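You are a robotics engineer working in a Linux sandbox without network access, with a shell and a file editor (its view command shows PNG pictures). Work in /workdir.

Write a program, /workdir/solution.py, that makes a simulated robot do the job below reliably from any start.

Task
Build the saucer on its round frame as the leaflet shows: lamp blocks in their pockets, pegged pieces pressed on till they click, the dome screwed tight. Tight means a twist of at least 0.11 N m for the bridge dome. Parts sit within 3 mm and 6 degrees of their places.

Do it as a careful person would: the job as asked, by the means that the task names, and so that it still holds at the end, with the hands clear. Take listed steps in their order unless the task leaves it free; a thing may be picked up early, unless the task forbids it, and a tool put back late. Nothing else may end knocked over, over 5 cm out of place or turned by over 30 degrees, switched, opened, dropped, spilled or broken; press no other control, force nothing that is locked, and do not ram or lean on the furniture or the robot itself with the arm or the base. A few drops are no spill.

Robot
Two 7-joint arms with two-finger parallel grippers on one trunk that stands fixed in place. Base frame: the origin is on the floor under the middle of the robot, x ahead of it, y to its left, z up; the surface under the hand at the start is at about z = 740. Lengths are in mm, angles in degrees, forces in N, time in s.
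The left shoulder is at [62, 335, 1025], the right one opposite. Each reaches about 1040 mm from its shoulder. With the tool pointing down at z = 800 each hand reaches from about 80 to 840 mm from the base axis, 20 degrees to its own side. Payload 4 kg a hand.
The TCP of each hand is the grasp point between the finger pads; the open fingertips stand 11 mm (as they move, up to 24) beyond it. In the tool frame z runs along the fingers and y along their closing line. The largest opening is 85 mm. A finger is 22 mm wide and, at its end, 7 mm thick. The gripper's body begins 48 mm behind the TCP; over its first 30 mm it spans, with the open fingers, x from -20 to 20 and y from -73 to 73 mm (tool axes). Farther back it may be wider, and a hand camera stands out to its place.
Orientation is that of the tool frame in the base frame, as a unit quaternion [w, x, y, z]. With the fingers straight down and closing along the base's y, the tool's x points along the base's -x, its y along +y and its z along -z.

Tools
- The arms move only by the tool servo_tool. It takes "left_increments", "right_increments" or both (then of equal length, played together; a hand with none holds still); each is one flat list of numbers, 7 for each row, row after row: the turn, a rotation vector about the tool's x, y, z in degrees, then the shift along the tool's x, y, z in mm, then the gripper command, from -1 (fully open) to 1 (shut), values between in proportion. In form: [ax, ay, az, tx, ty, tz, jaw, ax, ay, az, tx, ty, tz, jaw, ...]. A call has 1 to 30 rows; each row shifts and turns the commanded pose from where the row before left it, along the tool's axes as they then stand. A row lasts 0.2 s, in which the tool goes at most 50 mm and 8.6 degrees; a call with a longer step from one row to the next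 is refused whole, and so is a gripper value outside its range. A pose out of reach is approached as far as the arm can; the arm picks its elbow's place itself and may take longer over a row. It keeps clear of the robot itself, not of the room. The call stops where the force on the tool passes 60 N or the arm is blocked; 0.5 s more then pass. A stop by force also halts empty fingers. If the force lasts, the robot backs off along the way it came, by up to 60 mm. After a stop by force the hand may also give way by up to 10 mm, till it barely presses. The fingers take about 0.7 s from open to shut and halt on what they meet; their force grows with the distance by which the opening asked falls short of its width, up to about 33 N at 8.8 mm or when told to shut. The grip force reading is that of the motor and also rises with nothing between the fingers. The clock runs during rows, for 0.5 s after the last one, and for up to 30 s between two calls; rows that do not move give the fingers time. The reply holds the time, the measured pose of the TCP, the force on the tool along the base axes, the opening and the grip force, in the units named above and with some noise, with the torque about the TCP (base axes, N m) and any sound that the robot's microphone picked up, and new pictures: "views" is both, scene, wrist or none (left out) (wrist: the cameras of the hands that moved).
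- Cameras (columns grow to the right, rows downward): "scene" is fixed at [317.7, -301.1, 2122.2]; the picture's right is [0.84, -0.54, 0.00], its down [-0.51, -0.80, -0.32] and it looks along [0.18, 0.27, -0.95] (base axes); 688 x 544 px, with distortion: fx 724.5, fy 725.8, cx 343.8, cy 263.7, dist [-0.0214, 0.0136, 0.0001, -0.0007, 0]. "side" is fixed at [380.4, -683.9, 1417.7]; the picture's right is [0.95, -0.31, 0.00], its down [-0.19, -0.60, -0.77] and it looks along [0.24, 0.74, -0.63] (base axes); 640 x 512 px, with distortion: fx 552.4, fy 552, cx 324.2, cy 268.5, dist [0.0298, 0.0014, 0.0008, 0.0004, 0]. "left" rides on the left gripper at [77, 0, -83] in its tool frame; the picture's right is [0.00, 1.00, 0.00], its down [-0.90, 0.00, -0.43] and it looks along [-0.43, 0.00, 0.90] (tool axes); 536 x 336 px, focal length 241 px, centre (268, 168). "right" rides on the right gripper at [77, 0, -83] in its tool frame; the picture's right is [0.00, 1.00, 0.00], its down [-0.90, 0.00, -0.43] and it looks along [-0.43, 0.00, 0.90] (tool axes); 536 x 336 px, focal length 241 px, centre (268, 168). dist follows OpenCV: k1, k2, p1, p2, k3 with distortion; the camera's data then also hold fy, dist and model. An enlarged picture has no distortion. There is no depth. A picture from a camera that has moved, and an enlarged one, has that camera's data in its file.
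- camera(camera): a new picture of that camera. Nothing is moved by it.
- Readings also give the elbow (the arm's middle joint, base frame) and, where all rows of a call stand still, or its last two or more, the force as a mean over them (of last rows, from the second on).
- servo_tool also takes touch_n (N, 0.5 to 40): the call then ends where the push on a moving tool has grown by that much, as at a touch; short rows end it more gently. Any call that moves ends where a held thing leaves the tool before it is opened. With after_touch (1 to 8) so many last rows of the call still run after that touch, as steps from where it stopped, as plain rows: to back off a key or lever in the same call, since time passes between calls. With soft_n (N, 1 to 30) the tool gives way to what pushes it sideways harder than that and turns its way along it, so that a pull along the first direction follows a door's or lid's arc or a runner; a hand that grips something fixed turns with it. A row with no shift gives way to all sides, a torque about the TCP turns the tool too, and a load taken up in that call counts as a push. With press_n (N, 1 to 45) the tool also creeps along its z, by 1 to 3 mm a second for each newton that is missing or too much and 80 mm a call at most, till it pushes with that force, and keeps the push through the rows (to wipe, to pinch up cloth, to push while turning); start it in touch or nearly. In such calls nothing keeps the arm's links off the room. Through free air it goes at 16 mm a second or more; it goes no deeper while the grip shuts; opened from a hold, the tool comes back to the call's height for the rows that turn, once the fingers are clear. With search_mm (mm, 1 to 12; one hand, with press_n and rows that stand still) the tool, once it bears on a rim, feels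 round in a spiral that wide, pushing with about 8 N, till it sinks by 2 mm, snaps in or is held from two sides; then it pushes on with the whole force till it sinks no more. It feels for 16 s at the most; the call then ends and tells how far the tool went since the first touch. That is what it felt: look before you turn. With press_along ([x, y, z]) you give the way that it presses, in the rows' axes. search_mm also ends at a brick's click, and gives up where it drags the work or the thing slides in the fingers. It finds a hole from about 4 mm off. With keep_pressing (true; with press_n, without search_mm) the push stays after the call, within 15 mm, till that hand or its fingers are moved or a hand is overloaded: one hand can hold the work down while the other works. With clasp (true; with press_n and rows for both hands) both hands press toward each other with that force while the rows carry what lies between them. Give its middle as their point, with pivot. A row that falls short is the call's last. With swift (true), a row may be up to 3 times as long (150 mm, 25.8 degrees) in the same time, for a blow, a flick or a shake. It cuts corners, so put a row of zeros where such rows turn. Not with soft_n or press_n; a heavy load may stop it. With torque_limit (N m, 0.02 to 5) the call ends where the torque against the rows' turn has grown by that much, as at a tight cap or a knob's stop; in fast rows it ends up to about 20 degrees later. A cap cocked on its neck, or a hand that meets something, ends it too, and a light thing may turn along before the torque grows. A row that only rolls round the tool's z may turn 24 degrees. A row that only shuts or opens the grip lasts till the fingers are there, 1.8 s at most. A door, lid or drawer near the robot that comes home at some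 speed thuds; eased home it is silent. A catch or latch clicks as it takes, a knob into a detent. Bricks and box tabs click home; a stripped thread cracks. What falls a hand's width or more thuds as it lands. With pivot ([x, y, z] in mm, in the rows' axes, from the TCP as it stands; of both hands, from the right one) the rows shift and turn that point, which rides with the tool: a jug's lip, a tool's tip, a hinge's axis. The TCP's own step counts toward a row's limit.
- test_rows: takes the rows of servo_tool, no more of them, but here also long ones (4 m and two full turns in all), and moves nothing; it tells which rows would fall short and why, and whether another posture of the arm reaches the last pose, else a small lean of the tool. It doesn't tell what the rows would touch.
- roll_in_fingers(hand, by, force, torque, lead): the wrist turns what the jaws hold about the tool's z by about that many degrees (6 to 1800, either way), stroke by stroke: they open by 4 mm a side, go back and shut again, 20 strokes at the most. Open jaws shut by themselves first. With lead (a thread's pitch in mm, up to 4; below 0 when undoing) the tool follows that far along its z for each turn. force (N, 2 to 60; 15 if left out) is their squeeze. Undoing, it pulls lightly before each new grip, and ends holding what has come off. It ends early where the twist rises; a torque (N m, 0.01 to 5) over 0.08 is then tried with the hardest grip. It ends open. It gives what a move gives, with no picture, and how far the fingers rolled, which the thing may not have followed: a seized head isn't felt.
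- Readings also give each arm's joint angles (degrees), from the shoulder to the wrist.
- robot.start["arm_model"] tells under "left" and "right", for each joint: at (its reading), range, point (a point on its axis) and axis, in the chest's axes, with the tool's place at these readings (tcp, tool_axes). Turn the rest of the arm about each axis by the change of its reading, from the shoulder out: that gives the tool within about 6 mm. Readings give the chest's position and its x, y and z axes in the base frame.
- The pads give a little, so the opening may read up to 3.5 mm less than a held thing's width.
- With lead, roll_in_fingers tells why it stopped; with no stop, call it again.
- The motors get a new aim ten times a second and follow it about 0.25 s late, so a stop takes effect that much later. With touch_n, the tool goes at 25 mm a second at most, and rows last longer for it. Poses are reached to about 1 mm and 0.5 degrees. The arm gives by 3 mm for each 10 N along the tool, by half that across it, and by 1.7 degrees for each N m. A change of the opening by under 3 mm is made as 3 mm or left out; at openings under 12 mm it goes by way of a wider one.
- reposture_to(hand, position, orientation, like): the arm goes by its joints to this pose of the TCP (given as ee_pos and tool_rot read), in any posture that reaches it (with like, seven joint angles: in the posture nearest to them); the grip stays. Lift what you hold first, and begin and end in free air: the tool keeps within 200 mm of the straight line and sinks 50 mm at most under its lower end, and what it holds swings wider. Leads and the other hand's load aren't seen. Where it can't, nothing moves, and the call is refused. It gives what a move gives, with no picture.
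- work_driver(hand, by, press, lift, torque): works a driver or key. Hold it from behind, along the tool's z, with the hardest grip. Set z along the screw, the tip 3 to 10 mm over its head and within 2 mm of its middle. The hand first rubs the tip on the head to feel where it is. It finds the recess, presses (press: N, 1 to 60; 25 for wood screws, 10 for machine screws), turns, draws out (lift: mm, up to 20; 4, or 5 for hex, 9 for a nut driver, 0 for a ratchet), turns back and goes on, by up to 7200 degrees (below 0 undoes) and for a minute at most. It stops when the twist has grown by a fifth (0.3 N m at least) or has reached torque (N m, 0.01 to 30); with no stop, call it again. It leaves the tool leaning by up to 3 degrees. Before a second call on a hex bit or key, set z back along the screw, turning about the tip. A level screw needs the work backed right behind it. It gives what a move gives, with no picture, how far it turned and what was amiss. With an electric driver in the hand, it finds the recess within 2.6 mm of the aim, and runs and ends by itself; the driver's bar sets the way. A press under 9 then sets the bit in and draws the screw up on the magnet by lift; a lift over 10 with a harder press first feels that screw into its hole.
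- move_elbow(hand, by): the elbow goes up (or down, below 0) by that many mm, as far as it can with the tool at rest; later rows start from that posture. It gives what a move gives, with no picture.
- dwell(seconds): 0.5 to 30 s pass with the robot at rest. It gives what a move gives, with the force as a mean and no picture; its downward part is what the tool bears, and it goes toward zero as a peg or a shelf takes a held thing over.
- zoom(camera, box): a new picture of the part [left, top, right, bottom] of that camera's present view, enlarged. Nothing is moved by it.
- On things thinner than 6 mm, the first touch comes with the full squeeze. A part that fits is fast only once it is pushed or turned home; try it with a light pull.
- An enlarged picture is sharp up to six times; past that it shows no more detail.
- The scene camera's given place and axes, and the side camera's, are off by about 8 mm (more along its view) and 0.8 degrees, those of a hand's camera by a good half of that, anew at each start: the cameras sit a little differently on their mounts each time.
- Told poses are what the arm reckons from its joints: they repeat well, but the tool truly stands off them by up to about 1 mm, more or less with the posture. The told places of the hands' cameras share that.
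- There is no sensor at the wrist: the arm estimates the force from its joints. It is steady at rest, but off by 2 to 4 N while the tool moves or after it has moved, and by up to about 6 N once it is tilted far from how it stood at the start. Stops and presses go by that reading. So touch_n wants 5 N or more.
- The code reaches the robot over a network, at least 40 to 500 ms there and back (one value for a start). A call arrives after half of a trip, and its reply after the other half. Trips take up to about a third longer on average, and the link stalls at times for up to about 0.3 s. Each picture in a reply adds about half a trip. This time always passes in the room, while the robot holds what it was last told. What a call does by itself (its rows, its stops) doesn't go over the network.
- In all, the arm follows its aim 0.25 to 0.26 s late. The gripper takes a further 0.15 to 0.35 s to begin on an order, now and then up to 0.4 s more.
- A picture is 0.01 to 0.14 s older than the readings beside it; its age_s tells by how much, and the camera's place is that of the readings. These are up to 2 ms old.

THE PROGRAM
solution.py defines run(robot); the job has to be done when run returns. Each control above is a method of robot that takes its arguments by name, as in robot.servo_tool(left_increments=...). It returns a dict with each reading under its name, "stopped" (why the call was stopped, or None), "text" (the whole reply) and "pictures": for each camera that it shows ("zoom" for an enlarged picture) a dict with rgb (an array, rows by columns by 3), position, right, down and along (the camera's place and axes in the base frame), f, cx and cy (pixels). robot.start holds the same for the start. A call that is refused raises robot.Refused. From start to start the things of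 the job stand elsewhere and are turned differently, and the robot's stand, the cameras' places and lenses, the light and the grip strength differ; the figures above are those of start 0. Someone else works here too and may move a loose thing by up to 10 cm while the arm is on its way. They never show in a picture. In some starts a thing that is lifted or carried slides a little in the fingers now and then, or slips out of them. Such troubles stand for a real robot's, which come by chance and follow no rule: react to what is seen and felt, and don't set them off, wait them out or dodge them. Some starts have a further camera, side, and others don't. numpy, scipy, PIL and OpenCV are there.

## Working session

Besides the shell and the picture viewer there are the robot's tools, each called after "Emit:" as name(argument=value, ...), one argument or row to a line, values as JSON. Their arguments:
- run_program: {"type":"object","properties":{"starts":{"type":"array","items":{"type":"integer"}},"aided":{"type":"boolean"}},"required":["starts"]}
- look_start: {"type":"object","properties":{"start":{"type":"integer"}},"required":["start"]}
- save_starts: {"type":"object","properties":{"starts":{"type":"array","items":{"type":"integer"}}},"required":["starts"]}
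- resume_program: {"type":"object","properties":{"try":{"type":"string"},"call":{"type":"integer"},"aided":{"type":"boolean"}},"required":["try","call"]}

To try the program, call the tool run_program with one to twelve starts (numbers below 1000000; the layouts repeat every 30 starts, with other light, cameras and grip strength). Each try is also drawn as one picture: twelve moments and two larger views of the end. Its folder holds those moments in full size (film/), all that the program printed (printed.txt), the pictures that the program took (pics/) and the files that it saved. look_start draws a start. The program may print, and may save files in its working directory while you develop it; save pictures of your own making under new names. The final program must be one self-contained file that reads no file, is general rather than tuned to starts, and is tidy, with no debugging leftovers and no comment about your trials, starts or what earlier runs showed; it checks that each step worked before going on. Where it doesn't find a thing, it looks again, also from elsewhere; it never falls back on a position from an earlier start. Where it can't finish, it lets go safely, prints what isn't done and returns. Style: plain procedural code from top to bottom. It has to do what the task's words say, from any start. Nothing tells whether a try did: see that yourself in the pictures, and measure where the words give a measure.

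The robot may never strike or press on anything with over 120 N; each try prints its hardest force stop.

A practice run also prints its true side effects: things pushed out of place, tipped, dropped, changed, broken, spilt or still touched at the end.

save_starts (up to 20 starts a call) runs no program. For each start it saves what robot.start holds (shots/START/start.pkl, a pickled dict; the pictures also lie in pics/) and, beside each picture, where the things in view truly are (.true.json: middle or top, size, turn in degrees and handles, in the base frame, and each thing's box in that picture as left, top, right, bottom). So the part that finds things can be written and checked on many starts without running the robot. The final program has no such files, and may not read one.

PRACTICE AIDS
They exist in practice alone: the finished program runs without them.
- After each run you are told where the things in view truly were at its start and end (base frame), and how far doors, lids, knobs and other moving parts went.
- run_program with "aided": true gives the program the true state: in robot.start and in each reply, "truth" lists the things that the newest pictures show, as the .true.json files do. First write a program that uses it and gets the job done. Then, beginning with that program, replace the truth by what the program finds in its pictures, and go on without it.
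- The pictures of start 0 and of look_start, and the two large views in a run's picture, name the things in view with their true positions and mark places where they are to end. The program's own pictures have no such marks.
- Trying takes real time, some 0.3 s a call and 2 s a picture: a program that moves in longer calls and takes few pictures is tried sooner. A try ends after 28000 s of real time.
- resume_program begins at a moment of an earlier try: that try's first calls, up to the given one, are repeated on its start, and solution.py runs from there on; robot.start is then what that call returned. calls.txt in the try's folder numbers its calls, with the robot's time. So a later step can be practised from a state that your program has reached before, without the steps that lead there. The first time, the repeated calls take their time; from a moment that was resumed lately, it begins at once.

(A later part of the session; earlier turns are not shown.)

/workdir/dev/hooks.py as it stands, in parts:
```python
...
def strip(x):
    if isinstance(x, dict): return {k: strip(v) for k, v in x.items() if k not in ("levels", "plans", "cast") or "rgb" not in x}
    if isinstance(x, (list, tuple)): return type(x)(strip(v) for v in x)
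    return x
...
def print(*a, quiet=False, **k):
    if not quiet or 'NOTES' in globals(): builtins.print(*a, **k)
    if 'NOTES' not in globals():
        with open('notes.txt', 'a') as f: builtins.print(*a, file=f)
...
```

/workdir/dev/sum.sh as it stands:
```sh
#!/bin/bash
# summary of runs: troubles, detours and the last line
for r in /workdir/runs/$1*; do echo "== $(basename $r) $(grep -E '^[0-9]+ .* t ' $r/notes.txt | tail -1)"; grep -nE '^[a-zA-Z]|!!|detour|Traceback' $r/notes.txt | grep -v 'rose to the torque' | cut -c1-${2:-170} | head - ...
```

```bash
cd /workdir && ls runs | tail -40; cat dev/lib.py; ls start0/pics; sed -n 1,200p runs/022_start16/notes.txt | tail -90 | cut -c1-330
```

```text
019_start24
019_start26
019_start28
019_start29
019_start5
020_start1
020_start10
020_start12
020_start18
020_start22
020_start23
020_start26
020_start3
020_start6
020_start7
020_start8
020_start9
021_start13
021_start14
021_start16
021_start17
021_start18
021_start19
021_start21
021_start24
021_start25
021_start27
021_start28
021_start29
022_start0
022_start13
022_start14
022_start16
022_start17
022_start2
022_start4
022_start5
023_start17
023_start2
023_start24
import pickle,sys,glob,time,json,os
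os.chdir('/workdir')
exec(compile(''.join(open(f).read() for f in sorted(glob.glob('src/*.py'))),'solution_dev','exec'))
np.set_printoptions(precision=2,suppress=True,linewidth=160)
S['mount']={h:MOUNT for h in HANDS}
S['table']=740.0
def old_view(f,hand='right',gap=85):
    p=pickle.load(open(f,'rb'))
    p=p[0] if isinstance(p,(tuple,list)) else p
    told=shift(p['position']); told[:3,:3]=Rotation.from_matrix(np.stack([p['right'],p['down'],p['along']],1)).as_matrix()
    return dict(hand=hand,tool=told@inv(MOUNT),gap=gap,f=p['f'],rgb=p['rgb'],centre=np.array([p['cx'],p['cy']])-.5)
def draw(view,things,scale=1,others=(),crop=None):
    im=cv2.resize(view['rgb'][:,:,::-1],None,fx=scale,fy=scale,interpolation=cv2.INTER_CUBIC).copy()
    al=[]
    for solid,pose in things:
        e=visible_edges(solid,pose,view,others,most=5000)
        for (u,v),c in zip(project(view,apply(pose,e[0])),e[2]):
            al.append((u*scale,v*scale))
            cv2.circle(im,(int(((u+.5)*scale-.5)*16),int(((v+.5)*scale-.5)*16)),12,(255,0,255) if c>.6 else (255,255,0),-1,cv2.LINE_AA,4)
    if crop and al:
        c=((np.min(al,0)+np.max(al,0))/2).astype(int); im=cv2.getRectSubPix(im,crop,(float(c[0]),float(c[1])))
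    return im
def tile(ims,cols,out='v/a.png'):
    H=max(i.shape[0] for i in ims); W=max(i.shape[1] for i in ims); rows=(len(ims)+cols-1)//cols
    m=np.zeros((rows*H,cols*W,3),np.uint8)
    for k,i in enumerate(ims): m[k//cols*H:k//cols*H+i.shape[0],k%cols*W:k%cols*W+i.shape[1]]=i
    cv2.imwrite(out,m)
def show(T): return '%s yaw %.1f tilt %.1f'%(np.round(T[:3,3],2),heading(T[:3,0]),angle_between(T[:3,2],UP))
SURV=(18,20,22,23,26,4,5,21,28,29,15,11)
def truth(s): return json.load(open(f'shots/{s%30}/pics/000_scene.true.json'))['things']
def tname(n):
    w=n.split()
    return w[0]+' panel' if 'panel' in n else w[0]+' hull' if 'hull' in n else 'lamp' if 'lamp' in n else 'tower' if 'tower' in n else n
def tpose(t):
    n=tname(t['name']); a=90+PANELS[n.split()[0]] if 'panel' in n else 90+HULLS[n.split()[0]] if 'hull' in n else 0
    p=apply(yaw(a),S['solids'][n]['points']); c=(p.min(0)+p.max(0))/2
    return shift(t['centre'])@yaw(t['yaw'])@shift(-c)@yaw(a)
def best_views(V,p,k=3,margin=30):
    out=[]
    for v in V:
        uv=project(v,p)
        if (uv>margin).all() and (uv<np.array([536,336])-margin).all(): out.append((np.hypot(*(camera_pose(v)[:2,3]-p[:2])),v))
    return [v for d,v in sorted(out,key=lambda x:x[0])[:k]]
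NOTES=1
exec(open('dev/hooks.py').read())
def keep(*a): pass
S.update({"failed grips":[]},done=[],loose=[],leaflet=np.zeros((0,3)),busy=set())
def records(run):
    out=[]
    with open(f'runs/{run}/debug.pkl','rb') as f:
        while True:
            try: out.append(pickle.load(f))
            except EOFError: return out
def arms(s):
    read_arms(pickle.load(open(f'shots/{s%30}/start.pkl','rb')))
    S["parked"] = {hand: arm_line(hand, posture(hand, parking(hand))) for hand in HANDS}
000_left.json
000_left.png
000_right.json
000_right.png
000_scene.json
000_scene.png
000_side.json
000_side.png
3 lamp t 419.0 cpu 44
    inspect lamp left 0.93 [0.93, 0.93, 0.64, 0.61, 0.6, 0.55, 0.55, 0.52] [431.37, 205.83, 756.02] 0.58
    mat 0.79 [1.36, 0.0, 0.04]
    sits 443.05 -2.15 51.72
    pregrasp right 0 25 0.47 0.93 [0.16, -0.08, -0.06]
    down None [-0.73, -0.02, 1.17] [1.7, 0.7, 2.2]
    gap 9.2 9 [1.9, 0.5, 2.6]
    held 8.8 0.62 [-0.04, 0.31, 0.1] [0.27, 0.6, -0.16]
    held 8.8 0.89 [-0.04, 0.11, 0.09] [0.06, 0.39, -0.3]
    frame 0.84 [-1.1, -0.21, -0.47] 0.85
    align 0.45 20.03 0.42
    held 8.8 0.89 [-0.04, -0.0, 0.06] [0.02, 0.03, -0.15]
    frame 0.82 [-0.14, -0.08, 0.02] 0.88
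    align 0.47 8.09 0.33
    touch False [0.08, 0.41, 1.09] [-3.0, -0.1, 3.6] [] 467.5
    end [0.08, 0.41, 1.09] [-3.0, -0.1, 3.6]
    frame 0.91 [-0.1, -0.25, -0.08] 0.92
    placed 0.95
    sits 0.43 -0.13 0.08
4 lamp t 473.4 cpu 46
    inspect lamp right 0.68 [0.68, 0.63, 0.62, 0.58, 0.52, 0.42, 0.4, 0.39] [431.83, -166.69, 751.27] 1.72
    mat 0.53 [-1.05, -0.0, -0.01]
    sits 180.38 -6.37 26.45
    pregrasp right 0 18 1.6 0.81 [-2.09, -0.57, 0.2]
    down None [-2.05, -0.02, 1.36] [-0.5, 2.5, 2.0]
    gap 9.2 9 [-1.0, 2.4, 2.1]
    held 9.2 0.64 [-0.24, 0.2, -0.5] [0.04, -0.83, -0.23]
    held 9.2 0.59 [-0.04, 0.06, -0.03] [0.04, -0.07, -0.08]
    frame 0.87 [-0.98, 1.06, 0.26] 0.97
    align 1.47 20.2 0.18
    held 9.2 0.57 [0.01, 0.03, -0.05] [-0.04, 0.03, 0.03]
    frame 0.86 [-0.06, 0.32, -0.04] 0.95
    align 0.07 7.78 0.12
    touch True [-0.72, -0.24, 1.98] [-1.9, 1.4, 1.3] [] 504.9
    end [-0.72, -0.24, 1.98] [-1.9, 1.4, 1.3]
    frame 0.81 [0.39, -0.5, 0.02] 0.97
    placed 0.97
    sits 0.13 -0.39 0.33
5 lamp t 510.9 cpu 48
    inspect lamp right 0.82 [0.82, 0.81, 0.56, 0.53, 0.52, 0.52, 0.45, 0.44] [474.26, 14.08, 755.44] 0.45
    sits 162.89 -2.44 28.45
    pregrasp right 0 25 0.16 0.97 [-0.53, 0.4, 0.02]
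    down None [0.8, -0.3, -0.25] [-0.2, 1.0, -0.1]
    gap 9.2 9 [0.4, 1.1, 0.1]
    held 9.2 0.76 [-0.27, 0.35, -0.27] [0.15, -0.76, -0.13]
    held 8.8 0.72 [-0.04, -0.01, 0.16] [-0.01, 0.57, -0.1]
    frame 0.89 [0.13, 1.77, 0.47] 1.05
    align 1.77 19.34 1.0
    held 8.8 0.68 [-0.02, 0.02, -0.01] [-0.06, -0.17, -0.02]
    frame 0.85 [0.2, 0.13, -0.12] 1.06
    align 0.37 7.5 0.38
    touch False [0.42, 0.26, -0.3] [0.3, 2.5, 4.0] [] 542.8
    end [0.42, 0.26, -0.3] [0.3, 2.5, 4.0]
    frame 0.88 [0.03, -0.33, 0.02] 0.99
    placed 0.99
    sits 0.13 -0.35 0.21
6 board t 548.9 cpu 50
    inspect board right 0.7 [0.7, 0.7, 0.7, 0.7, 0.56, 0.44, 0.34, 0.33] [562.55, -440.36, 757.45] 0.89
    sits 355.57 -8.89 0.09
    pregrasp right 0 32 0.46 0.85 [0.17, -0.92, 0.55]
    down None [0.23, 0.14, -0.13] [0.2, 1.8, 2.8]
    gap 16.1 16 [0.1, 1.0, 3.1]
    held 16.1 0.8 [0.65, 0.52, -0.57] [-0.53, 0.12, 0.05]
    held 16.1 0.73 [0.01, 0.06, -0.05] [-0.12, 0.14, -0.09]
    frame 0.89 [1.33, -1.81, -0.03] 0.86
    align 1.47 60.86 0.61
    held 16.1 0.73 [-0.0, -0.02, 0.0] [-0.13, -0.07, -0.06]
    frame 0.88 [-0.05, 0.07, 0.08] 0.86
    align 0.43 49.19 0.14
    touch True [0.09, 0.7, 4.6] [-0.5, 0.1, 1.4] [] 589.5
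    direct 10 [-0.01, 0.6, 1.5] [-2.6, -1.3, 7.7] [] None 591.8
    direct 16 [0.09, 0.6, -0.0] [-4.8, -2.1, 15.5] ['heard: snap'] None 594.0
    direct last [0.59, 0.7, -1.3] [-7.3, -2.1, 28.0] ['heard: snap']
    end [0.59, 0.7, -1.1] [2.4, 1.0, 4.2]
    frame 0.84 [0.16, 0.34, -0.01] 0.87
    placed 0.85
    sits 0.22 0.05 0.32
7 yellow panel t 606.9 cpu 54
    inspect yellow panel left 0.9 [0.89, 0.89, 0.45, 0.39] [440.24, 297.76, 756.03] 0.63
    mat 0.83 [1.42, 0.28, -0.02]
    sits 341.69 -7.47 116.86
    pregrasp left 0.0 61.8 1.06 0.93 [0.38, -0.17, 0.55]
    down None [0.05, 1.91, 0.28] [0.8, 1.6, -1.4]
    gap 46.0 45.8 [0.7, 1.3, -1.2]
    held 46.0 0.97 [-0.15, 0.32, -0.17] [0.93, 0.52, 0.2]
    held 46.0 0.88 [0.06, 0.01, -0.1] [-0.07, 0.0, 0.04]
    frame 0.88 [0.87, 0.89, 0.83] 0.27
    align 1.27 20.55 0.85
    held 46.0 0.9 [-0.0, 0.0, -0.01] [0.02, -0.04, 0.02]
    frame 0.89 [-0.03, -0.03, -0.09] 0.2
```

View /workdir/start0/pics/000_side.png

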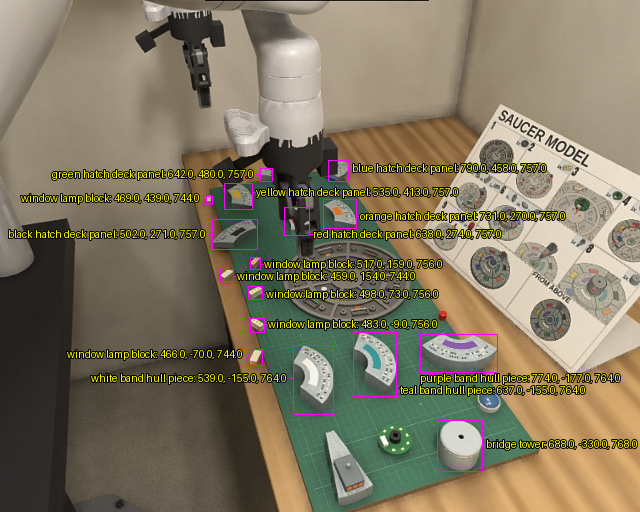

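```bash
cd /workdir && awk '/^19 dome/,0' runs/022_start16/notes.txt | cut -c1-420 | head -90; echo ======; awk '/^18 tower/,/^19 dome/' runs/022_start0/notes.txt | cut -c1-250
```

```text
======
```

```bash
cd /workdir && dev/sum.sh 022 200; cat dev/t9.py; ls dev
```

```text
== 022_start0 19 beacon t 1911.1 cpu 102
93:    detour [('left', 24, 21.0, [523.0, -21.0, 752.0], 25)]
121:    detour [('left', 24, 24.0, [523.0, -31.0, 752.0], 25)]
149:    detour [('right', 12.4, 30.0, [527.0, -47.0, 754.0], 90)]
158:    detour [('right', 24, 18.0, [521.0, -42.0, 752.0], 25)]
229:yellow panel: it can't be made out in the fingers
338:orange panel: it is no longer where it was
400:green panel: it has slid too far in the fingers
479:    detour [('right', 45.2, 4.0, [571.0, -82.0, 750.0], 0)]
566:tower: it has slid too far in the fingers
579:tower: it has slid too far in the fingers
601:    detour [('right', 32, 0, [538.0, -60.0, 749.0], 0)]
653:The saucer is built.
== 022_start13 15 purple hull t 1224.0 cpu 80
131:    detour [('right', 24, 21.0, [522.0, -73.0, 751.0], 25)]
208:    detour [('left', 45.8, 33.0, [498.0, -72.0, 757.0], 8)]
241:blue panel: it has slid too far in the fingers
293:red panel: it can't be made out in the fingers
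375:orange panel: it does not sit right
451:purple hull: no way to grip it was found
455:purple hull: no way to grip it was found
459:purple hull: no way to grip it was found
473:purple hull: no way to grip it was found
477:purple hull: no way to grip it was found
481:purple hull: no way to grip it was found
495:purple hull: no way to grip it was found
499:purple hull: no way to grip it was found
503:purple hull: no way to grip it was found
517:purple hull: no way to grip it was found
521:purple hull: no way to grip it was found
525:purple hull: no way to grip it was found
539:purple hull: no way to grip it was found
543:purple hull: no way to grip it was found
547:purple hull: no way to grip it was found
561:purple hull: no way to grip it was found
562:Not done: purple hull, wedge, tower, dome, beacon
== 022_start14 19 beacon t 1910.3 cpu 122
76:    detour [('right', 24, 24.0, [474.0, -73.0, 750.0], 0)]
104:    detour [('left', 9, 0, [474.0, 127.0, 750.0], 0)]
151:    detour [('right', 24, 24.0, [472.0, -73.0, 752.0], 25)]
162:lamp: it is no longer where it was
244:yellow panel: it can't be made out in the fingers
270:yellow panel: it can't be made out in the fingers
296:yellow panel: it can't be made out in the fingers
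415:black panel: it can't be made out in the fingers
443:    detour [('left', 74, 41.0, [517.0, 290.0, 750.0], 0)]
448:orange panel: it can't be made out in the fingers
641:    detour [('right', 32, 39.0, [490.0, -111.0, 749.0], 0)]
690:The saucer is built.
== 022_start16 19 beacon t 2252.8 cpu 93
40:    detour [('right', 24, 24.0, [485.0, -198.0, 749.0], 0)]
73:lamp: it has slid too far in the fingers
214:yellow panel: it can't be made out in the fingers
286:blue panel: it has slid too far in the fingers
385:orange panel: it has slid too far in the fingers
435:green panel: it can't be made out in the fingers
635:    detour [('right', 32, 24.5, [477.0, -12.0, 749.0], 0)]
657:    !! stopped roll_in_fingers the grip shut on nothing
659:dome: it did not get tight
669:dome: the frame is no longer where it was
681:    !! stopped roll_in_fingers the grip shut on nothing
683:dome: it did not get tight
716:The saucer is built.
== 022_start17 19 beacon t 1815.3 cpu 89
138:lamp: it has slid too far in the fingers
310:black panel: it would not go home
460:purple hull: it has slid too far in the fingers
552:    detour [('right', 13.6, 15.0, [389.0, -190.0, 749.0], 0)]
584:The saucer is built.
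== 022_start2 19 beacon t 1805.1 cpu 108
41:    detour [('right', 24, 18.0, [424.0, -34.0, 749.0], 0)]
43:lamp: it is no longer where it was
84:    detour [('right', 24, 25.5, [422.0, -44.0, 751.0], 25)]
118:lamp: it has slid too far in the fingers
124:lamp: the hand did not get there
199:lamp: it has slid too far in the fingers
510:    detour [('right', 27.5, 12.0, [393.0, -162.0, 895.0], 65), ('left', 26, 10, [510.0, -200.0, 749.0], 0)]
602:    !! stopped roll_in_fingers the grip shut on nothing
604:dome: it did not get tight
611:    !! stopped roll_in_fingers the grip shut on nothing
613:dome: it did not get tight
648:The saucer is built.
== 022_start4 19 beacon t 1365.7 cpu 73
58:lamp: it has slid too far in the fingers
118:    detour [('right', 24, 21.0, [472.0, -71.0, 751.0], 25)]
454:    detour [('right', 32, 36.0, [489.0, -109.0, 749.0], 0)]
484:    detour [('right', 13.6, 36.0, [501.0, -97.0, 749.0], 0)]
513:The saucer is built.
== 022_start5 19 beacon t 1452.5 cpu 76
113:    detour [('left', 12.4, 15.0, [428.0, 150.0, 754.0], 90)]
123:    detour [('right', 24, 22.5, [422.0, -24.0, 751.0], 25)]
150:    detour [('left', 24, 18.0, [422.0, -27.0, 751.0], 25)]
468:    detour [('right', 32, 32.5, [456.0, -142.0, 749.0], 0)]
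518:The saucer is built.
exec(open('/workdir/dev/lib.py').read())
for s in range(30):
    try: arms(s); print(s,S['parked']['left'][[0,8,16,24,31]].round().tolist(), S['arms']['right']['shoulder'].round()) if s in (0,14,17,25) else None
    except Exception as e: print(s,'ERR',e)
def plan_for(th,seat):
    name=th['name']; t=time.process_time()
    way=best_way(th,seating_grips(name),seat_goals(name,seat),0.7)
    try: ways=[way] if way else detour(th)
    except Failed as e: print(name,middle(th).round(),e); return
    for w in ways:
        T=th['pose']@w['pose']
        print(name,middle(th).round(),'direct' if way else 'detour',w['hand'],w['width'],w['opening'],round(w['cost'],1),show(T),'->',show(w['goal']),round(time.process_time()-t,1))
arms(14); restore('runs/021_start14/cp11.pkl'); S['failed grips']=[]
th=[t for t in S['loose'] if t['name']=='orange panel'][0]
print(th['pose'].round(2))
th['pose']=levelled(solid_of(th),th['pose']); th['pose']=shift(0,0,0)@th['pose']
R=[r for r in records('021_start14') if r[0]=='inspect' and r[1]=='orange panel']
for r in R[:4]:
    th['pose']=levelled(solid_of(th),r[3][0][1]); plan_for(th,seat_of('orange panel'))
arms(17); restore('runs/021_start17/cp05.pkl'); S['failed grips']=[]
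for th in S['loose']:
    if th['name']=='lamp': plan_for(th,steps()[5][1])
ba.py
ba7.pkl
base.py
bias.py
cols.pkl
ed.py
f1.py
f2.py
f3.py
f4.py
f5.py
fitlib.py
frame7.pkl
geo.py
hooks.py
kin.py
lib.py
m1.py
main_a.py
main_b.py
main_c.py
main_survey.py
mem.py
mets.py
only.py
ortho.py
pf.py
pf2.py
pr2.py
presses.py
q1.py
replay_held.py
resume.py
sh.py
src_019
src_old
sum.sh
t1.py
t10.py
t11.py
t12.py
t13.py
t14.py
t2.py
t20.py
t21.py
t22.py
t23.py
t24.py
t25.py
t26.py
t3.py
t4.py
t5.py
t6.py
t7.py
t8.py
t9.py
tile.py
x_press.py
x_screw.py
x_wiggle.py
```

```bash
cd /workdir && sed -n 630,716p runs/022_start16/notes.txt | cut -c1-420; echo ======; sed -n 553,600p runs/022_start0/notes.txt | cut -c1-250
```

```text
    placed 0.76
    sits 0.54 0.36 0.36
18 dome t 1855.8 cpu 81
    inspect dome right 0.81 [0.81, 0.81, 0.81, 0.69, 0.67, 0.67, 0.63, 0.6] [809.6, -385.09, 745.26] 3.15
    sits 345.85 -55.14 0.0
    detour [('right', 32, 24.5, [477.0, -12.0, 749.0], 0)]
    pregrasp right 24.5 48 10.21 0.87 [-0.14, -0.0, 0.23]
    down None [0.84, -0.57, 1.11] [-0.9, 0.6, 0.5]
    gap 31.9 32 [-0.7, 0.9, 0.5]
    held 31.9 0.81 [0.0, 0.43, -0.0] [-0.4, -0.04, -0.07]
    held 31.9 0.86 [-0.01, 0.07, -0.02] [-0.37, -0.06, -0.07]
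    lowered None [0.21, -0.32, 0.91] [0.6, 2.2, 1.3] 10.13 0.0
    inspect dome right 0.77 [0.77, 0.77, 0.77, 0.72, 0.69, 0.68, 0.57, 0.57] [477.19, -11.98, 755.77] 0.45
    sits 169.52 -44.58 0.0
    pregrasp right 0 48 0.11 0.91 [-0.65, 0.19, 0.2]
    down None [0.47, -0.48, -0.23] [0.5, 1.4, -1.1]
    gap 31.9 32 [0.8, 0.6, -0.9]
    held 31.9 0.81 [-0.48, 0.45, -0.35] [0.19, -0.19, 0.0]
    held 31.9 0.8 [-0.15, 0.07, 0.24] [-0.15, -0.0, -0.0]
    frame 0.82 [-0.03, -0.08, 0.02] 1.19
    align 0.87 23.2 0.08
    held 31.9 0.82 [-0.11, -0.03, 0.22] [-0.15, 0.03, -0.0]
    frame 0.82 [-0.04, 0.13, 0.0] 1.18
    align 0.39 11.82 0.1
    touch True [0.17, 0.25, 4.42] [-0.4, 0.2, 0.1] [] 1924.2
    end [0.17, 0.25, 4.42] [-0.4, 0.2, 0.1]
    roll ['time: 1986.2', 'fingers rolled: 790.0', 'strokes: 5'] [627.1, -91.5, 826.2] 47.5
    !! stopped roll_in_fingers the grip shut on nothing
    roll ['time: 2030.1', 'fingers rolled: 218.0', 'strokes: 3', 'stopped: the grip shut on nothing'] [626.1, -93.5, 837.7] 0.0
dome: it did not get tight
    inspect dome right 0.79 [0.79, 0.73, 0.73, 0.71, 0.6, 0.58, 0.48, 0.47] [627.55, -91.27, 801.12] 3.56
    sits 0.73 0.8 3.55
    pregrasp right 0 41 3.69 0.73 [-0.19, 0.05, -0.1]
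    down None [-0.86, -0.23, -0.56] [1.3, 0.5, -0.4]
    gap 31.9 32 [1.6, 1.8, -0.5]
    follows [-1.32, -0.98, 2.52]
    held 31.6 0.76 [0.23, 0.31, -0.03] [-0.65, -0.29, -0.0]
    held 31.6 0.82 [0.09, 0.13, 0.16] [-0.2, -0.51, 0.0]
    frame 0.32 [1.71, 1.98, 0.47] 1.69
dome: the frame is no longer where it was
    lowered stopped in row 3 (right hand): the force on the tool changed by as much as was asked; the commanded pose now lies on the row's line, as far along as the tool got [12.96, -2.71, 43.75] [-2.5, -0.3, -13.0] 1.17 0.0
    frame 0.64 [486.91, -6.32, 747.29] 34.09
    found beacon 0.88 [732.01, -453.62, 755.6] 0.9
    inspect dome right 0.74 [0.74, 0.73, 0.72, 0.66, 0.55, 0.49, 0.48, 0.44] [489.2, -5.37, 800.79] 7.02
    found dome 0.57 [489.18, -5.3, 800.76] 7.1
    inspect dome right 0.74 [0.74, 0.74, 0.7, 0.61, 0.55, 0.46, 0.44, 0.44] [489.62, -5.46, 801.49] 13.09
    sits 2.81 1.36 12.8
    pregrasp right 0 41 12.52 0.56 [-0.36, 0.61, 0.07]
    down None [-0.19, -0.31, -0.13] [-1.4, 1.7, -1.3]
    gap 31.9 32 [1.5, 1.3, -1.7]
    follows [1.4, -0.68, 4.84]
    !! stopped roll_in_fingers the grip shut on nothing
    roll ['time: 2182.9', 'fingers rolled: 197.0', 'strokes: 2', 'stopped: the grip shut on nothing'] [488.0, 3.4, 836.5] 0.0
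dome: it did not get tight
    inspect dome right 0.8 [0.8, 0.78, 0.78, 0.72, 0.58, 0.57, 0.55, 0.46] [490.99, -4.63, 800.4] 3.1
    sits 4.35 0.36 3.22
    pregrasp right 0 41 3.13 0.76 [-0.5, 0.05, -0.07]
    down None [-0.5, 0.06, -0.39] [-0.8, 0.6, 0.4]
    gap 32.4 32 [-0.8, 0.6, 1.0]
    follows [2.57, 0.93, 4.32]
    !! stopped roll_in_fingers the twist at the wrist rose to the torque asked for
    roll ['time: 2247.6', 'fingers rolled: 293.0', 'strokes: 5', 'stopped: the twist at the wrist rose to the torque asked for'] [489.5, -5.6, 821.7] 48.0
    frame 0.78 [3.79, 0.71, -0.09] 33.92
    placed 0.83
    sits 0.3 -0.04 0.44
19 beacon t 2252.8 cpu 93
    inspect beacon right 0.81 [0.81, 0.81, 0.58, 0.58, 0.55, 0.54, 0.51, 0.5] [727.64, -450.19, 755.93] 1.22
    sits 520.71 -41.2 0.0
    pregrasp right 0 29.6 0.16 0.95 [0.57, 0.54, -0.09]
    down None [0.11, -0.73, 0.94] [-1.0, -0.2, -0.1]
    gap 13.2 13.6 [-1.6, 0.2, 0.1]
    held 13.2 0.85 [-0.67, 0.43, -0.52] [0.11, -0.33, 0.0]
    held 13.2 0.82 [-0.04, 0.08, 0.22] [-0.04, 0.58, 0.0]
    frame 0.76 [0.07, -0.77, 0.15] 33.86
    align 0.6 24.16 0.58
    held 13.2 0.8 [-0.03, -0.0, 0.14] [-0.05, 0.39, 0.0]
    frame 0.75 [0.26, 0.44, -0.09] 33.83
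    align 0.1 11.55 0.27
    stop8 True [-0.15, 0.53, 8.45] [-0.17, 0.0, -0.38] [-1.7, -1.3, 0.9]
    corrected [-0.05, 0.53, 8.45] [0.0, -1.1, 0.8]
    touch True [0.05, 0.43, 8.45] [-0.5, 0.5, 0.9] [] 2293.7
    press ['the right tool went since the first touch: [-0.4, 0.0, -9.2]', 'heard: snap'] [-1.4, -0.7, 1.0] 13.2 2297.3
    end [-0.75, 0.43, -1.55] [-1.4, -0.7, 1.0]
    frame 0.8 [0.04, -0.6, 0.1] 33.84
    placed 0.79
    sits 0.55 -0.07 0.04
The saucer is built.
======
    frame 0.93 [0.5, 0.19, -0.12] -0.15
    placed 0.86
    sits 0.14 0.7 0.25
17 tower t 1556.6 cpu 92
    inspect tower right 0.89 [0.89, 0.89, 0.89, 0.89, 0.88, 0.86, 0.3, 0.29] [687.52, -328.52, 777.19] 0.68
    mat 0.83 [0.0, 0.1, 0.0]
    sits 388.0 -7.94 0.0
    pregrasp right 5 70 4.93 0.89 [0.21, -0.51, 0.34]
    down None [0.51, 0.44, 0.06] [-0.3, 0.5, 0.5]
    gap 53.6 54 [-0.5, 0.3, 0.4]
    held 53.6 0.84 [0.16, 0.14, -0.27] [0.07, -0.11, -0.01]
    held 53.6 0.73 [0.05, 0.02, 0.08] [-0.06, -0.26, 0.02]
    frame 0.87 [-0.11, -0.05, 0.11] -0.26
tower: it has slid too far in the fingers
    lowered None [-0.03, 0.19, 1.84] [-0.8, -1.4, 4.2] 5.37 0.0
    inspect tower right 0.89 [0.89, 0.89, 0.89, 0.88, 0.86, 0.86, 0.3, 0.28] [548.7, -87.87, 777.11] 0.6
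    sits 193.18 -8.12 0.0
    pregrasp left 0 70 0.41 0.79 [1.45, 0.09, 0.99]
    down None [0.44, -1.41, 1.48] [1.4, -0.3, -0.9]
    gap 53.6 54 [1.0, 0.1, -0.6]
    held 53.6 0.87 [0.67, 0.14, -0.6] [-0.23, 0.19, 0.0]
    held 53.6 0.82 [0.08, -0.01, -0.09] [-0.0, 0.07, -0.01]
    frame 0.87 [1.32, 0.26, 1.01] -0.31
    align 1.11 61.61 0.53
    held 53.6 0.75 [0.01, 0.0, -0.05] [-0.06, 0.08, -0.0]
    frame 0.85 [0.08, -0.14, 0.0] -0.38
tower: it has slid too far in the fingers
    lowered None [0.79, -0.79, 1.64] [0.6, 0.1, 2.2] 0.45 0.0
    inspect tower right 0.91 [0.91, 0.91, 0.91, 0.9, 0.9, 0.87, 0.29, 0.28] [548.69, -88.65, 777.21] 0.27
    sits 194.77 -9.09 0.0
    pregrasp left 0 70 0.26 0.79 [1.67, 0.06, 0.78]
    down None [1.73, -1.02, 2.01] [2.4, -2.2, -0.8]
    gap 54.0 54 [2.7, -1.1, -0.7]
    held 54.0 0.86 [0.07, 0.1, 0.06] [0.23, -0.16, 0.0]
    held 54.0 0.8 [0.05, -0.02, -0.07] [0.04, 0.1, 0.0]
    frame 0.86 [0.19, 0.01, 0.07] -0.3
    align 1.57 61.97 0.59
    held 54.0 0.76 [0.03, 0.04, -0.01] [-0.13, 0.08, -0.0]
    frame 0.86 [-0.13, -0.07, -0.27] -0.35
    align 0.28 49.42 0.37
    touch False [0.84, -0.31, 0.41] [0.2, 0.9, 4.4] [] 1677.2
    end [0.84, -0.31, 0.41] [0.2, 0.9, 4.4]
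    frame 0.83 [-0.17, 0.15, 0.48] -0.31
    placed 0.65
    sits 0.68 0.28 0.38
18 dome t 1682.8 cpu 98
    inspect dome right 0.83 [0.83, 0.83, 0.81, 0.81, 0.8, 0.8, 0.6, 0.56] [770.57, -270.81, 755.55] 1.23
    sits 343.71 -46.7 0.0
```

```bash
cd /workdir && sed -n 575,648p runs/022_start2/notes.txt | cut -c1-420; grep -h "roll" runs/022_start{0,4,5,14,17}/notes.txt | cut -c1-420; cat dev/x_screw.py
```

```text
    held 53.2 0.85 [0.05, -0.0, -0.02] [0.02, 0.14, 0.05]
    frame 0.87 [0.01, 0.14, -0.21] 0.14
    align 1.27 49.17 0.24
    held 53.2 0.85 [0.01, 0.01, -0.02] [-0.04, -0.01, 0.05]
    frame 0.87 [0.01, 0.07, 0.25] 0.12
    align 0.82 49.15 0.23
    touch False [0.1, 0.5, 0.25] [0.5, -1.7, 1.6] [] 1567.9
    end [0.1, 0.5, 0.25] [0.5, -1.7, 1.6]
    frame 0.86 [-0.04, -0.0, -0.51] 0.11
    placed 0.78
    sits 0.72 0.32 0.15
18 dome t 1572.8 cpu 105
    inspect dome right 0.76 [0.76, 0.74, 0.73, 0.73, 0.72, 0.72, 0.62, 0.54] [696.42, -279.86, 757.36] 9.73
    mat 0.75 [0.7, 0.0, 0.01]
    sits 359.74 -43.78 9.01
    pregrasp right 0 41 9.01 0.67 [0.06, -0.34, -0.02]
    down None [-0.32, -0.02, -0.06] [-0.1, -0.4, 0.3]
    gap 31.2 32 [-0.2, -0.7, 0.3]
    held 31.2 0.84 [-1.22, -0.09, 1.08] [-0.37, -12.67, -0.04]
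    held 31.2 0.9 [0.05, 0.09, -0.13] [-0.3, 0.15, -0.07]
    frame 0.85 [-0.18, -0.27, -0.01] 0.12
    align 1.61 23.67 0.26
    held 31.2 0.92 [0.05, -0.02, -0.06] [-0.27, 0.34, -0.06]
    frame 0.85 [-0.17, 0.0, 0.07] 0.12
    align 0.58 12.97 0.69
    touch True [-0.16, 0.46, 3.64] [0.7, -0.3, 0.0] [] 1602.2
    end [-0.16, 0.46, 3.64] [0.7, -0.3, 0.0]
    !! stopped roll_in_fingers the grip shut on nothing
    roll ['time: 1653.9', 'fingers rolled: 325.0', 'strokes: 3', 'stopped: the grip shut on nothing'] [573.1, 67.4, 838.4] 0.0
dome: it did not get tight
    inspect dome right 0.78 [0.78, 0.77, 0.74, 0.73, 0.59, 0.57, 0.47, 0.47] [573.85, 58.03, 804.18] 10.04
    sits 0.2 3.13 9.75
    pregrasp left 0 41 10.1 0.62 [-0.23, -0.53, -0.01]
    down None [-1.26, 0.41, -0.33] [-1.1, 0.7, 0.9]
    gap 32.5 32 [2.4, -1.3, -0.4]
    follows [-1.31, 0.71, 4.12]
    !! stopped roll_in_fingers the grip shut on nothing
    roll ['time: 1708.7', 'fingers rolled: 270.0', 'strokes: 2', 'stopped: the grip shut on nothing'] [569.9, 61.8, 838.2] 0.0
dome: it did not get tight
    inspect dome left 0.79 [0.79, 0.74, 0.74, 0.73, 0.6, 0.6, 0.5, 0.48] [573.81, 57.53, 803.23] 5.86
    sits 0.6 2.07 4.77
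    pregrasp left 0 41 4.62 0.72 [-0.01, -0.16, 0.02]
    down None [0.08, 0.29, 0.2] [-0.5, -0.6, 0.7]
    gap 31.2 32 [0.2, -2.2, 0.8]
    follows [-0.1, 0.05, 3.67]
    !! stopped roll_in_fingers the twist at the wrist rose to the torque asked for
    roll ['time: 1800.6', 'fingers rolled: 830.0', 'strokes: 7', 'stopped: the twist at the wrist rose to the torque asked for'] [573.6, 57.6, 824.4] 47.1
    frame 0.83 [1.34, -0.14, 0.85] 0.81
    placed 0.93
    sits 0.17 -0.08 0.74
19 beacon t 1805.1 cpu 108
    inspect beacon left 0.91 [0.91, 0.91, 0.65, 0.62, 0.61, 0.58, 0.56, 0.53] [759.04, -91.87, 746.49] 0.26
    sits 177.93 -52.56 0.0
    pregrasp right 5 29.6 5.12 0.82 [0.12, 0.78, -0.08]
    down None [0.7, 0.6, -0.81] [1.2, -0.9, -0.2]
    gap 13.1 13.6 [1.3, -0.8, 0.0]
    held 13.1 0.82 [-0.65, -0.07, -0.36] [-0.05, 0.02, -0.0]
    held 13.1 0.72 [-0.09, 0.08, 0.16] [0.01, 0.22, 0.0]
    frame 0.82 [-0.2, 0.57, -0.85] 0.99
    align 1.32 24.07 0.43
    held 13.1 0.7 [-0.04, -0.06, 0.1] [-0.03, 0.24, -0.0]
    frame 0.8 [0.19, 0.2, -0.17] 1.07
    align 0.31 11.54 0.67
    stop8 True [0.12, 0.43, 8.42] [0.21, -0.5, 0.08] [0.3, -0.2, -0.2]
    corrected [0.22, 0.43, 8.52] [0.4, -0.2, -0.2]
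    touch True [-0.08, 0.63, 6.12] [0.8, 0.0, 1.4] [] 1843.5
    direct 10 [0.02, 0.73, 3.72] [-2.2, -2.4, 9.1] [] None 1845.5
    direct 16 [0.12, 0.63, -0.58] [-5.4, -4.2, 15.7] ['heard: snap'] None 1847.5
    direct last [0.62, 0.83, -1.68] [-9.8, -6.4, 26.8] ['heard: snap']
    end [0.62, 0.73, -1.48] [3.4, 1.5, 4.4]
    frame 0.81 [0.03, -0.31, -0.04] 1.15
    placed 0.76
    sits 0.07 -0.18 0.66
The saucer is built.
    roll ['time: 1839.6', 'fingers rolled: 850.0', 'strokes: 6'] [674.4, 59.1, 820.5] 47.1
    !! stopped roll_in_fingers the twist at the wrist rose to the torque asked for
    roll ['time: 1906.1', 'fingers rolled: 579.0', 'strokes: 6', 'stopped: the twist at the wrist rose to the torque asked for'] [673.9, 58.9, 819.0] 47.1
    roll ['time: 1292.4', 'fingers rolled: 780.0', 'strokes: 5'] [622.9, 11.3, 822.4] 48.1
    !! stopped roll_in_fingers the twist at the wrist rose to the torque asked for
    roll ['time: 1360.9', 'fingers rolled: 656.0', 'strokes: 6', 'stopped: the twist at the wrist rose to the torque asked for'] [623.4, 11.4, 820.1] 48.1
    roll ['time: 1379.7', 'fingers rolled: 800.0', 'strokes: 5'] [571.1, 59.1, 825.4] 47.1
    !! stopped roll_in_fingers the twist at the wrist rose to the torque asked for
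    roll ['time: 1447.3', 'fingers rolled: 630.0', 'strokes: 6', 'stopped: the twist at the wrist rose to the torque asked for'] [571.8, 59.8, 824.8] 47.1
    roll ['time: 1836.1', 'fingers rolled: 770.0', 'strokes: 5'] [623.5, 9.9, 823.6] 47.2
    !! stopped roll_in_fingers the twist at the wrist rose to the torque asked for
    roll ['time: 1905.7', 'fingers rolled: 656.0', 'strokes: 6', 'stopped: the twist at the wrist rose to the torque asked for'] [623.9, 10.2, 822.8] 47.2
    roll ['time: 1741.1', 'fingers rolled: 810.0', 'strokes: 6'] [472.8, -41.3, 823.8] 47.5
    !! stopped roll_in_fingers the twist at the wrist rose to the torque asked for
    roll ['time: 1809.6', 'fingers rolled: 630.0', 'strokes: 6', 'stopped: the twist at the wrist rose to the torque asked for'] [472.3, -41.5, 823.8] 47.2

FIRST=['tower','dome']
def screw(thing, low):
    hand = thing["hand"]; solid=solid_of(thing); seat=seat_of('dome')
    pose=tool(hand)@thing['held']
    def look():
        nonlocal pose
        view = picture_of(hand, apply(pose, solid["points"]), 35)
        p, met, _ = fit(solid, pose, [view], (2, 1, 0.5), (.3, .3, 3, 1, 1, 1), [(S["solids"]["frame"], S["frame"])])
        pose=p
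        keep('screw',view,p)
        note('dome', met, off_seat('dome',seat,p))
    look()
    def roll(**k):
        r = call("roll_in_fingers", hand=hand, **k)
        note("roll", k, [l for l in r["text"].splitlines() if not l.startswith(("left", "right", "chest"))], tool(hand)[:3, 3] - low[:3, 3], gap(hand), force(hand), r[hand + "_wrist_torque"])
        look()
        return r
    for _ in range(8):
        if roll(by=320, force=20, torque=0.15, lead=1.0)['stopped']: break
    S["aim"][hand] = tool(hand)
    move(hand,[low],step=2,rest=2)
    for t in (.15,.2,.25,.3,.4,.5,.7,1.0):
        roll(by=90, force=20, torque=t, lead=1.0)
    S["aim"][hand] = tool(hand)
```

```bash
cd /workdir && grep -h "heard" runs/*/notes.txt | grep -o "heard: [a-z ,]*" | sort | uniq -c; grep -n "pop" runs/*/notes.txt | cut -c1-200; sed -n 355,392p runs/022_start13/notes.txt | cut -c1-220
```

```text
      1 heard: pop
    440 heard: snap
runs/021_start18/notes.txt:344:    !! servo_tool heard: pop
    held 46.0 0.81 [0.26, 0.28, -0.96] [-0.09, 1.56, 0.91]
    frame 0.79 [0.04, -0.31, 0.12] 0.01
    align 0.25 10.75 1.89
    held 46.0 0.75 [0.74, 0.39, -1.56] [0.43, 0.99, 0.73]
    frame 0.8 [0.13, 0.13, 0.06] -0.02
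    align 0.78 12.01 1.53
    held 46.0 0.73 [-0.55, -0.29, 0.87] [-0.58, -0.3, -0.87]
    frame 0.79 [-0.11, 0.11, 0.0] -0.07
    align 0.76 8.64 1.12
    stop8 True [0.95, -0.3, 8.64] [0.1, -0.05, 0.02] [-0.5, -0.4, 1.0]
    corrected [-0.45, 0.0, 8.54] [-0.1, -0.5, -1.2]
    touch True [0.55, -0.4, 5.84] [-0.3, -0.6, -1.6] [] 1044.8
    direct 10 [1.05, -0.5, 2.74] [-1.9, 0.9, 8.2] [] None 1046.8
    direct 16 [1.15, -0.5, 2.54] [-5.1, 3.5, 16.8] [] None 1048.7
    direct 22 [1.65, -0.5, 0.54] [-6.1, 4.0, 21.5] ['heard: snap'] None 1050.7
    direct last [2.25, -0.7, -1.06] [-8.4, 5.5, 26.8] ['heard: snap']
    end [2.05, -0.6, -0.86] [5.7, -5.2, 2.5]
    frame 0.78 [0.24, -0.02, -0.1] 0.03
    placed 0.84
    sits 1.13 2.22 2.32
orange panel: it does not sit right
    inspect orange panel left 0.8 [0.36] [662.89, -82.61, 766.86] 0.46
    sits 0.51 2.07 0.49
12 green panel t 1067.7 cpu 76
    inspect green panel left 0.84 [0.84, 0.84, 0.39, 0.35] [637.74, 362.17, 757.77] 0.73
    sits 398.93 -7.07 154.22
    pregrasp left 0.0 61.8 0.26 0.95 [-0.13, 0.55, 0.3]
    down None [-0.81, -0.11, 2.2] [0.0, -1.6, -2.9]
    gap 46.0 45.8 [0.1, -1.8, -2.5]
    held 46.0 0.86 [0.12, 0.51, 0.43] [0.44, -0.35, 0.06]
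    held 46.0 0.86 [0.11, -0.02, -0.0] [0.03, 0.27, -0.09]
    frame 0.81 [0.0, 0.62, -0.05] -0.03
    align 0.74 22.43 0.09
    held 46.0 0.91 [-0.07, -0.01, 0.08] [-0.01, -0.16, -0.02]
    frame 0.81 [0.17, -0.07, 0.06] -0.05
    align 0.28 9.8 0.18
    stop8 True [0.06, -0.09, 8.5] [0.4, 0.04, 0.1] [0.5, -1.1, -0.9]
    corrected [0.16, -0.09, 8.6] [0.6, -1.1, -0.9]
```

```bash
cd /workdir && grep -B3 -h "sits" runs/02[012]*/notes.txt | grep -A1 "placed" | grep -v '^--' | paste - - | awk '{print $2,$4,$5,$6}' | python3 -c "
import sys,numpy as np
a=np.array([[float(x) for x in l.split()] for l in sys.stdin if len(l.split())==4]);print(len(a))
for i,n in enumerate(['met','beside','above','turned']): print(n,np.percentile(a[:,i],[0,1,5,25,50,75,95,99,100]).round(2))
print(a[(a[:,0]<.66)|(a[:,1]>1.3)|(abs(a[:,2])>1.3)|(a[:,3]>2.5)])
"
```

```text
Traceback (most recent call last):
  File "<string>", line 3, in <module>
    a=np.array([[float(x) for x in l.split()] for l in sys.stdin if len(l.split())==4]);print(len(a))
                 ~~~~~^^^
ValueError: could not convert string to float: 'it'
```

```bash
cd /workdir && cat > dev/sits.py <<'E'
import sys,glob,numpy as np
a=[];names=[]
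for pat in sys.argv[1:]:
  for f in sorted(glob.glob(f'/workdir/runs/{pat}*/notes.txt')):
    L=open(f).read().splitlines(); name=''
    for i,l in enumerate(L):
        if l[:1].isdigit() and ' t ' in l: name=l.split(' t ')[0]
        if l.strip().startswith('placed') and i+1<len(L) and L[i+1].strip().startswith('sits'):
            a.append([float(l.split()[1])]+[float(x) for x in L[i+1].split()[1:4]]); names.append(f.split('/')[-2]+' '+name)
        elif l.strip().startswith('placed'): print('nosits',f.split('/')[-2],name,l)
a=np.array(a);print(len(a))
for i,n in enumerate(['met','beside','above','turned']): print(n,np.percentile(a[:,i],[0,1,5,25,50,75,95,99,100]).round(2))
for r,n in zip(a,names):
    if r[0]<.66 or r[1]>1.3 or abs(r[2])>1.3 or r[3]>2.5: print(n,r)
E
python3 dev/sits.py 020 021 022; sed -n 322,375p runs/021_start18/notes.txt | cut -c1-200
```

```text
nosits 021_start24 17 tower     placed 0.57
550
met [0.62 0.7  0.78 0.9  0.94 0.96 0.98 0.99 0.99]
beside [0.01 0.03 0.07 0.19 0.32 0.49 0.73 0.82 1.13]
above [-0.84 -0.64 -0.49 -0.24  0.05  0.68  1.02  1.31  2.22]
turned [0.02 0.07 0.11 0.27 0.47 0.83 1.08 1.71 2.78]
020_start22 11 orange panel [0.9  0.85 1.4  0.88]
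020_start8 11 orange panel [0.94 0.6  1.41 0.76]
021_start17 3 lamp [0.62 0.47 0.07 1.45]
021_start29 16 wedge [0.83 0.39 1.57 2.78]
022_start0 17 tower [0.65 0.68 0.28 0.38]
022_start13 11 orange panel [0.84 1.13 2.22 2.32]
022_start14 19 beacon [ 0.62  0.12 -0.6   0.1 ]
022_start16 9 red panel [0.93 0.39 1.37 1.58]
022_start16 11 orange panel [0.94 0.52 1.32 0.75]
    end [1.02, 0.37, -0.27]
    frame 0.87 [0.35, 0.02, -0.05] -0.14
    placed 0.88
    sits 0.28 -0.05 0.72
14 white hull t 1028.4 cpu 85
    inspect white hull right 0.93 [0.93, 0.93, 0.51, 0.49] [316.03, -377.86, 760.04] 17.03
    mat 0.91 [0.07, -3.7, 0.01]
    sits 373.7 -10.99 18.05
    pregrasp right 28.0 61.2 19.1 0.9 [-0.06, -0.04, 0.03]
    down None [-0.13, -0.11, -1.34] [-0.2, 0.5, 0.6]
    gap 46.0 45.2 [-0.1, 0.4, 0.9]
    held 46.0 0.84 [-1.03, 1.09, 0.27] [-0.29, -0.12, 0.63]
    held 46.0 0.91 [-0.1, 0.04, 0.19] [-0.06, -0.03, -0.06]
    frame 0.82 [0.1, -0.33, 0.16] -0.07
    align 1.62 28.97 0.31
    held 46.0 0.89 [-0.04, -0.01, 0.06] [0.02, 0.01, -0.0]
    frame 0.84 [-0.17, -0.18, 0.01] -0.02
    align 0.16 17.36 0.22
    touch True [0.19, 0.08, 5.26] [0.2, 0.3, 3.4] [] 1068.2
    press ['the right tool went since the first touch: [-1.5, -1.3, -2.2]'] [6.5, 8.2, 9.9] 44.8 1085.7
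    end [-1.51, -1.42, 2.56]
    follows [-1.14, -1.92, 0.57]
    !! servo_tool heard: pop
    held 44.8 0.87 [-0.65, -1.54, -1.67] [2.96, -4.0, 1.17]
    held 44.8 0.88 [0.3, -0.21, -0.47] [0.42, 0.07, 0.24]
    frame 0.69 [-1.13, -1.87, 0.06] -0.14
    align 3.54 21.18 5.71
    held 44.8 0.91 [0.07, -0.04, -0.09] [0.13, -0.02, 0.04]
    frame 0.69 [-0.07, -0.29, -0.08] -0.2
    align 1.24 18.34 0.32
    held 44.8 0.91 [0.01, -0.02, -0.01] [-0.02, -0.0, 0.02]
    frame 0.72 [-0.08, 0.24, 0.02] -0.27
    align 1.06 18.05 0.39
    held 44.8 0.91 [0.03, 0.03, -0.04] [-0.02, 0.01, -0.01]
    frame 0.7 [0.25, 0.09, -0.02] -0.35
    align 0.26 18.04 0.46
    touch True [0.12, 0.58, 4.94] [-1.0, 0.8, 0.6] [] 1108.8
    press ['the right tool went since the first touch: [-0.1, -0.2, 0.2]'] [-2.1, 1.4, 6.5] 44.8 1126.5
    end [0.02, 0.28, 4.54]
    follows [0.13, 0.39, 0.11]
    held 44.5 0.91 [-0.24, -0.05, -0.24] [0.15, -0.68, -0.09]
    held 44.5 0.91 [0.03, -0.04, -0.03] [0.2, -0.02, 0.0]
    frame 0.7 [-0.01, -0.16, 0.22] -0.43
    align 0.56 15.19 0.42
    held 44.5 0.9 [-0.01, 0.04, -0.01] [-0.12, 0.01, -0.01]
    frame 0.7 [-0.13, -0.0, -0.05] -0.53
    align 0.82 18.35 0.52
    touch True [0.09, 0.43, 5.12] [-1.1, 0.6, 1.7] [] 1143.2
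    press ['the right tool went since the first touch: [-0.1, -0.2, 0.3]'] [0.2, 4.7, 6.8] 44.5 1160.7
    end [0.19, -0.57, 5.02]
    follows [0.45, 0.38, 0.03]
    held 44.5 0.92 [-0.16, -0.04, -0.12] [0.11, -0.48, -0.02]
white hull: it would not go home
    lowered None [-0.11, -0.13, 1.34] [-1.1, 0.0, 3.9] 15.03 0.0
```

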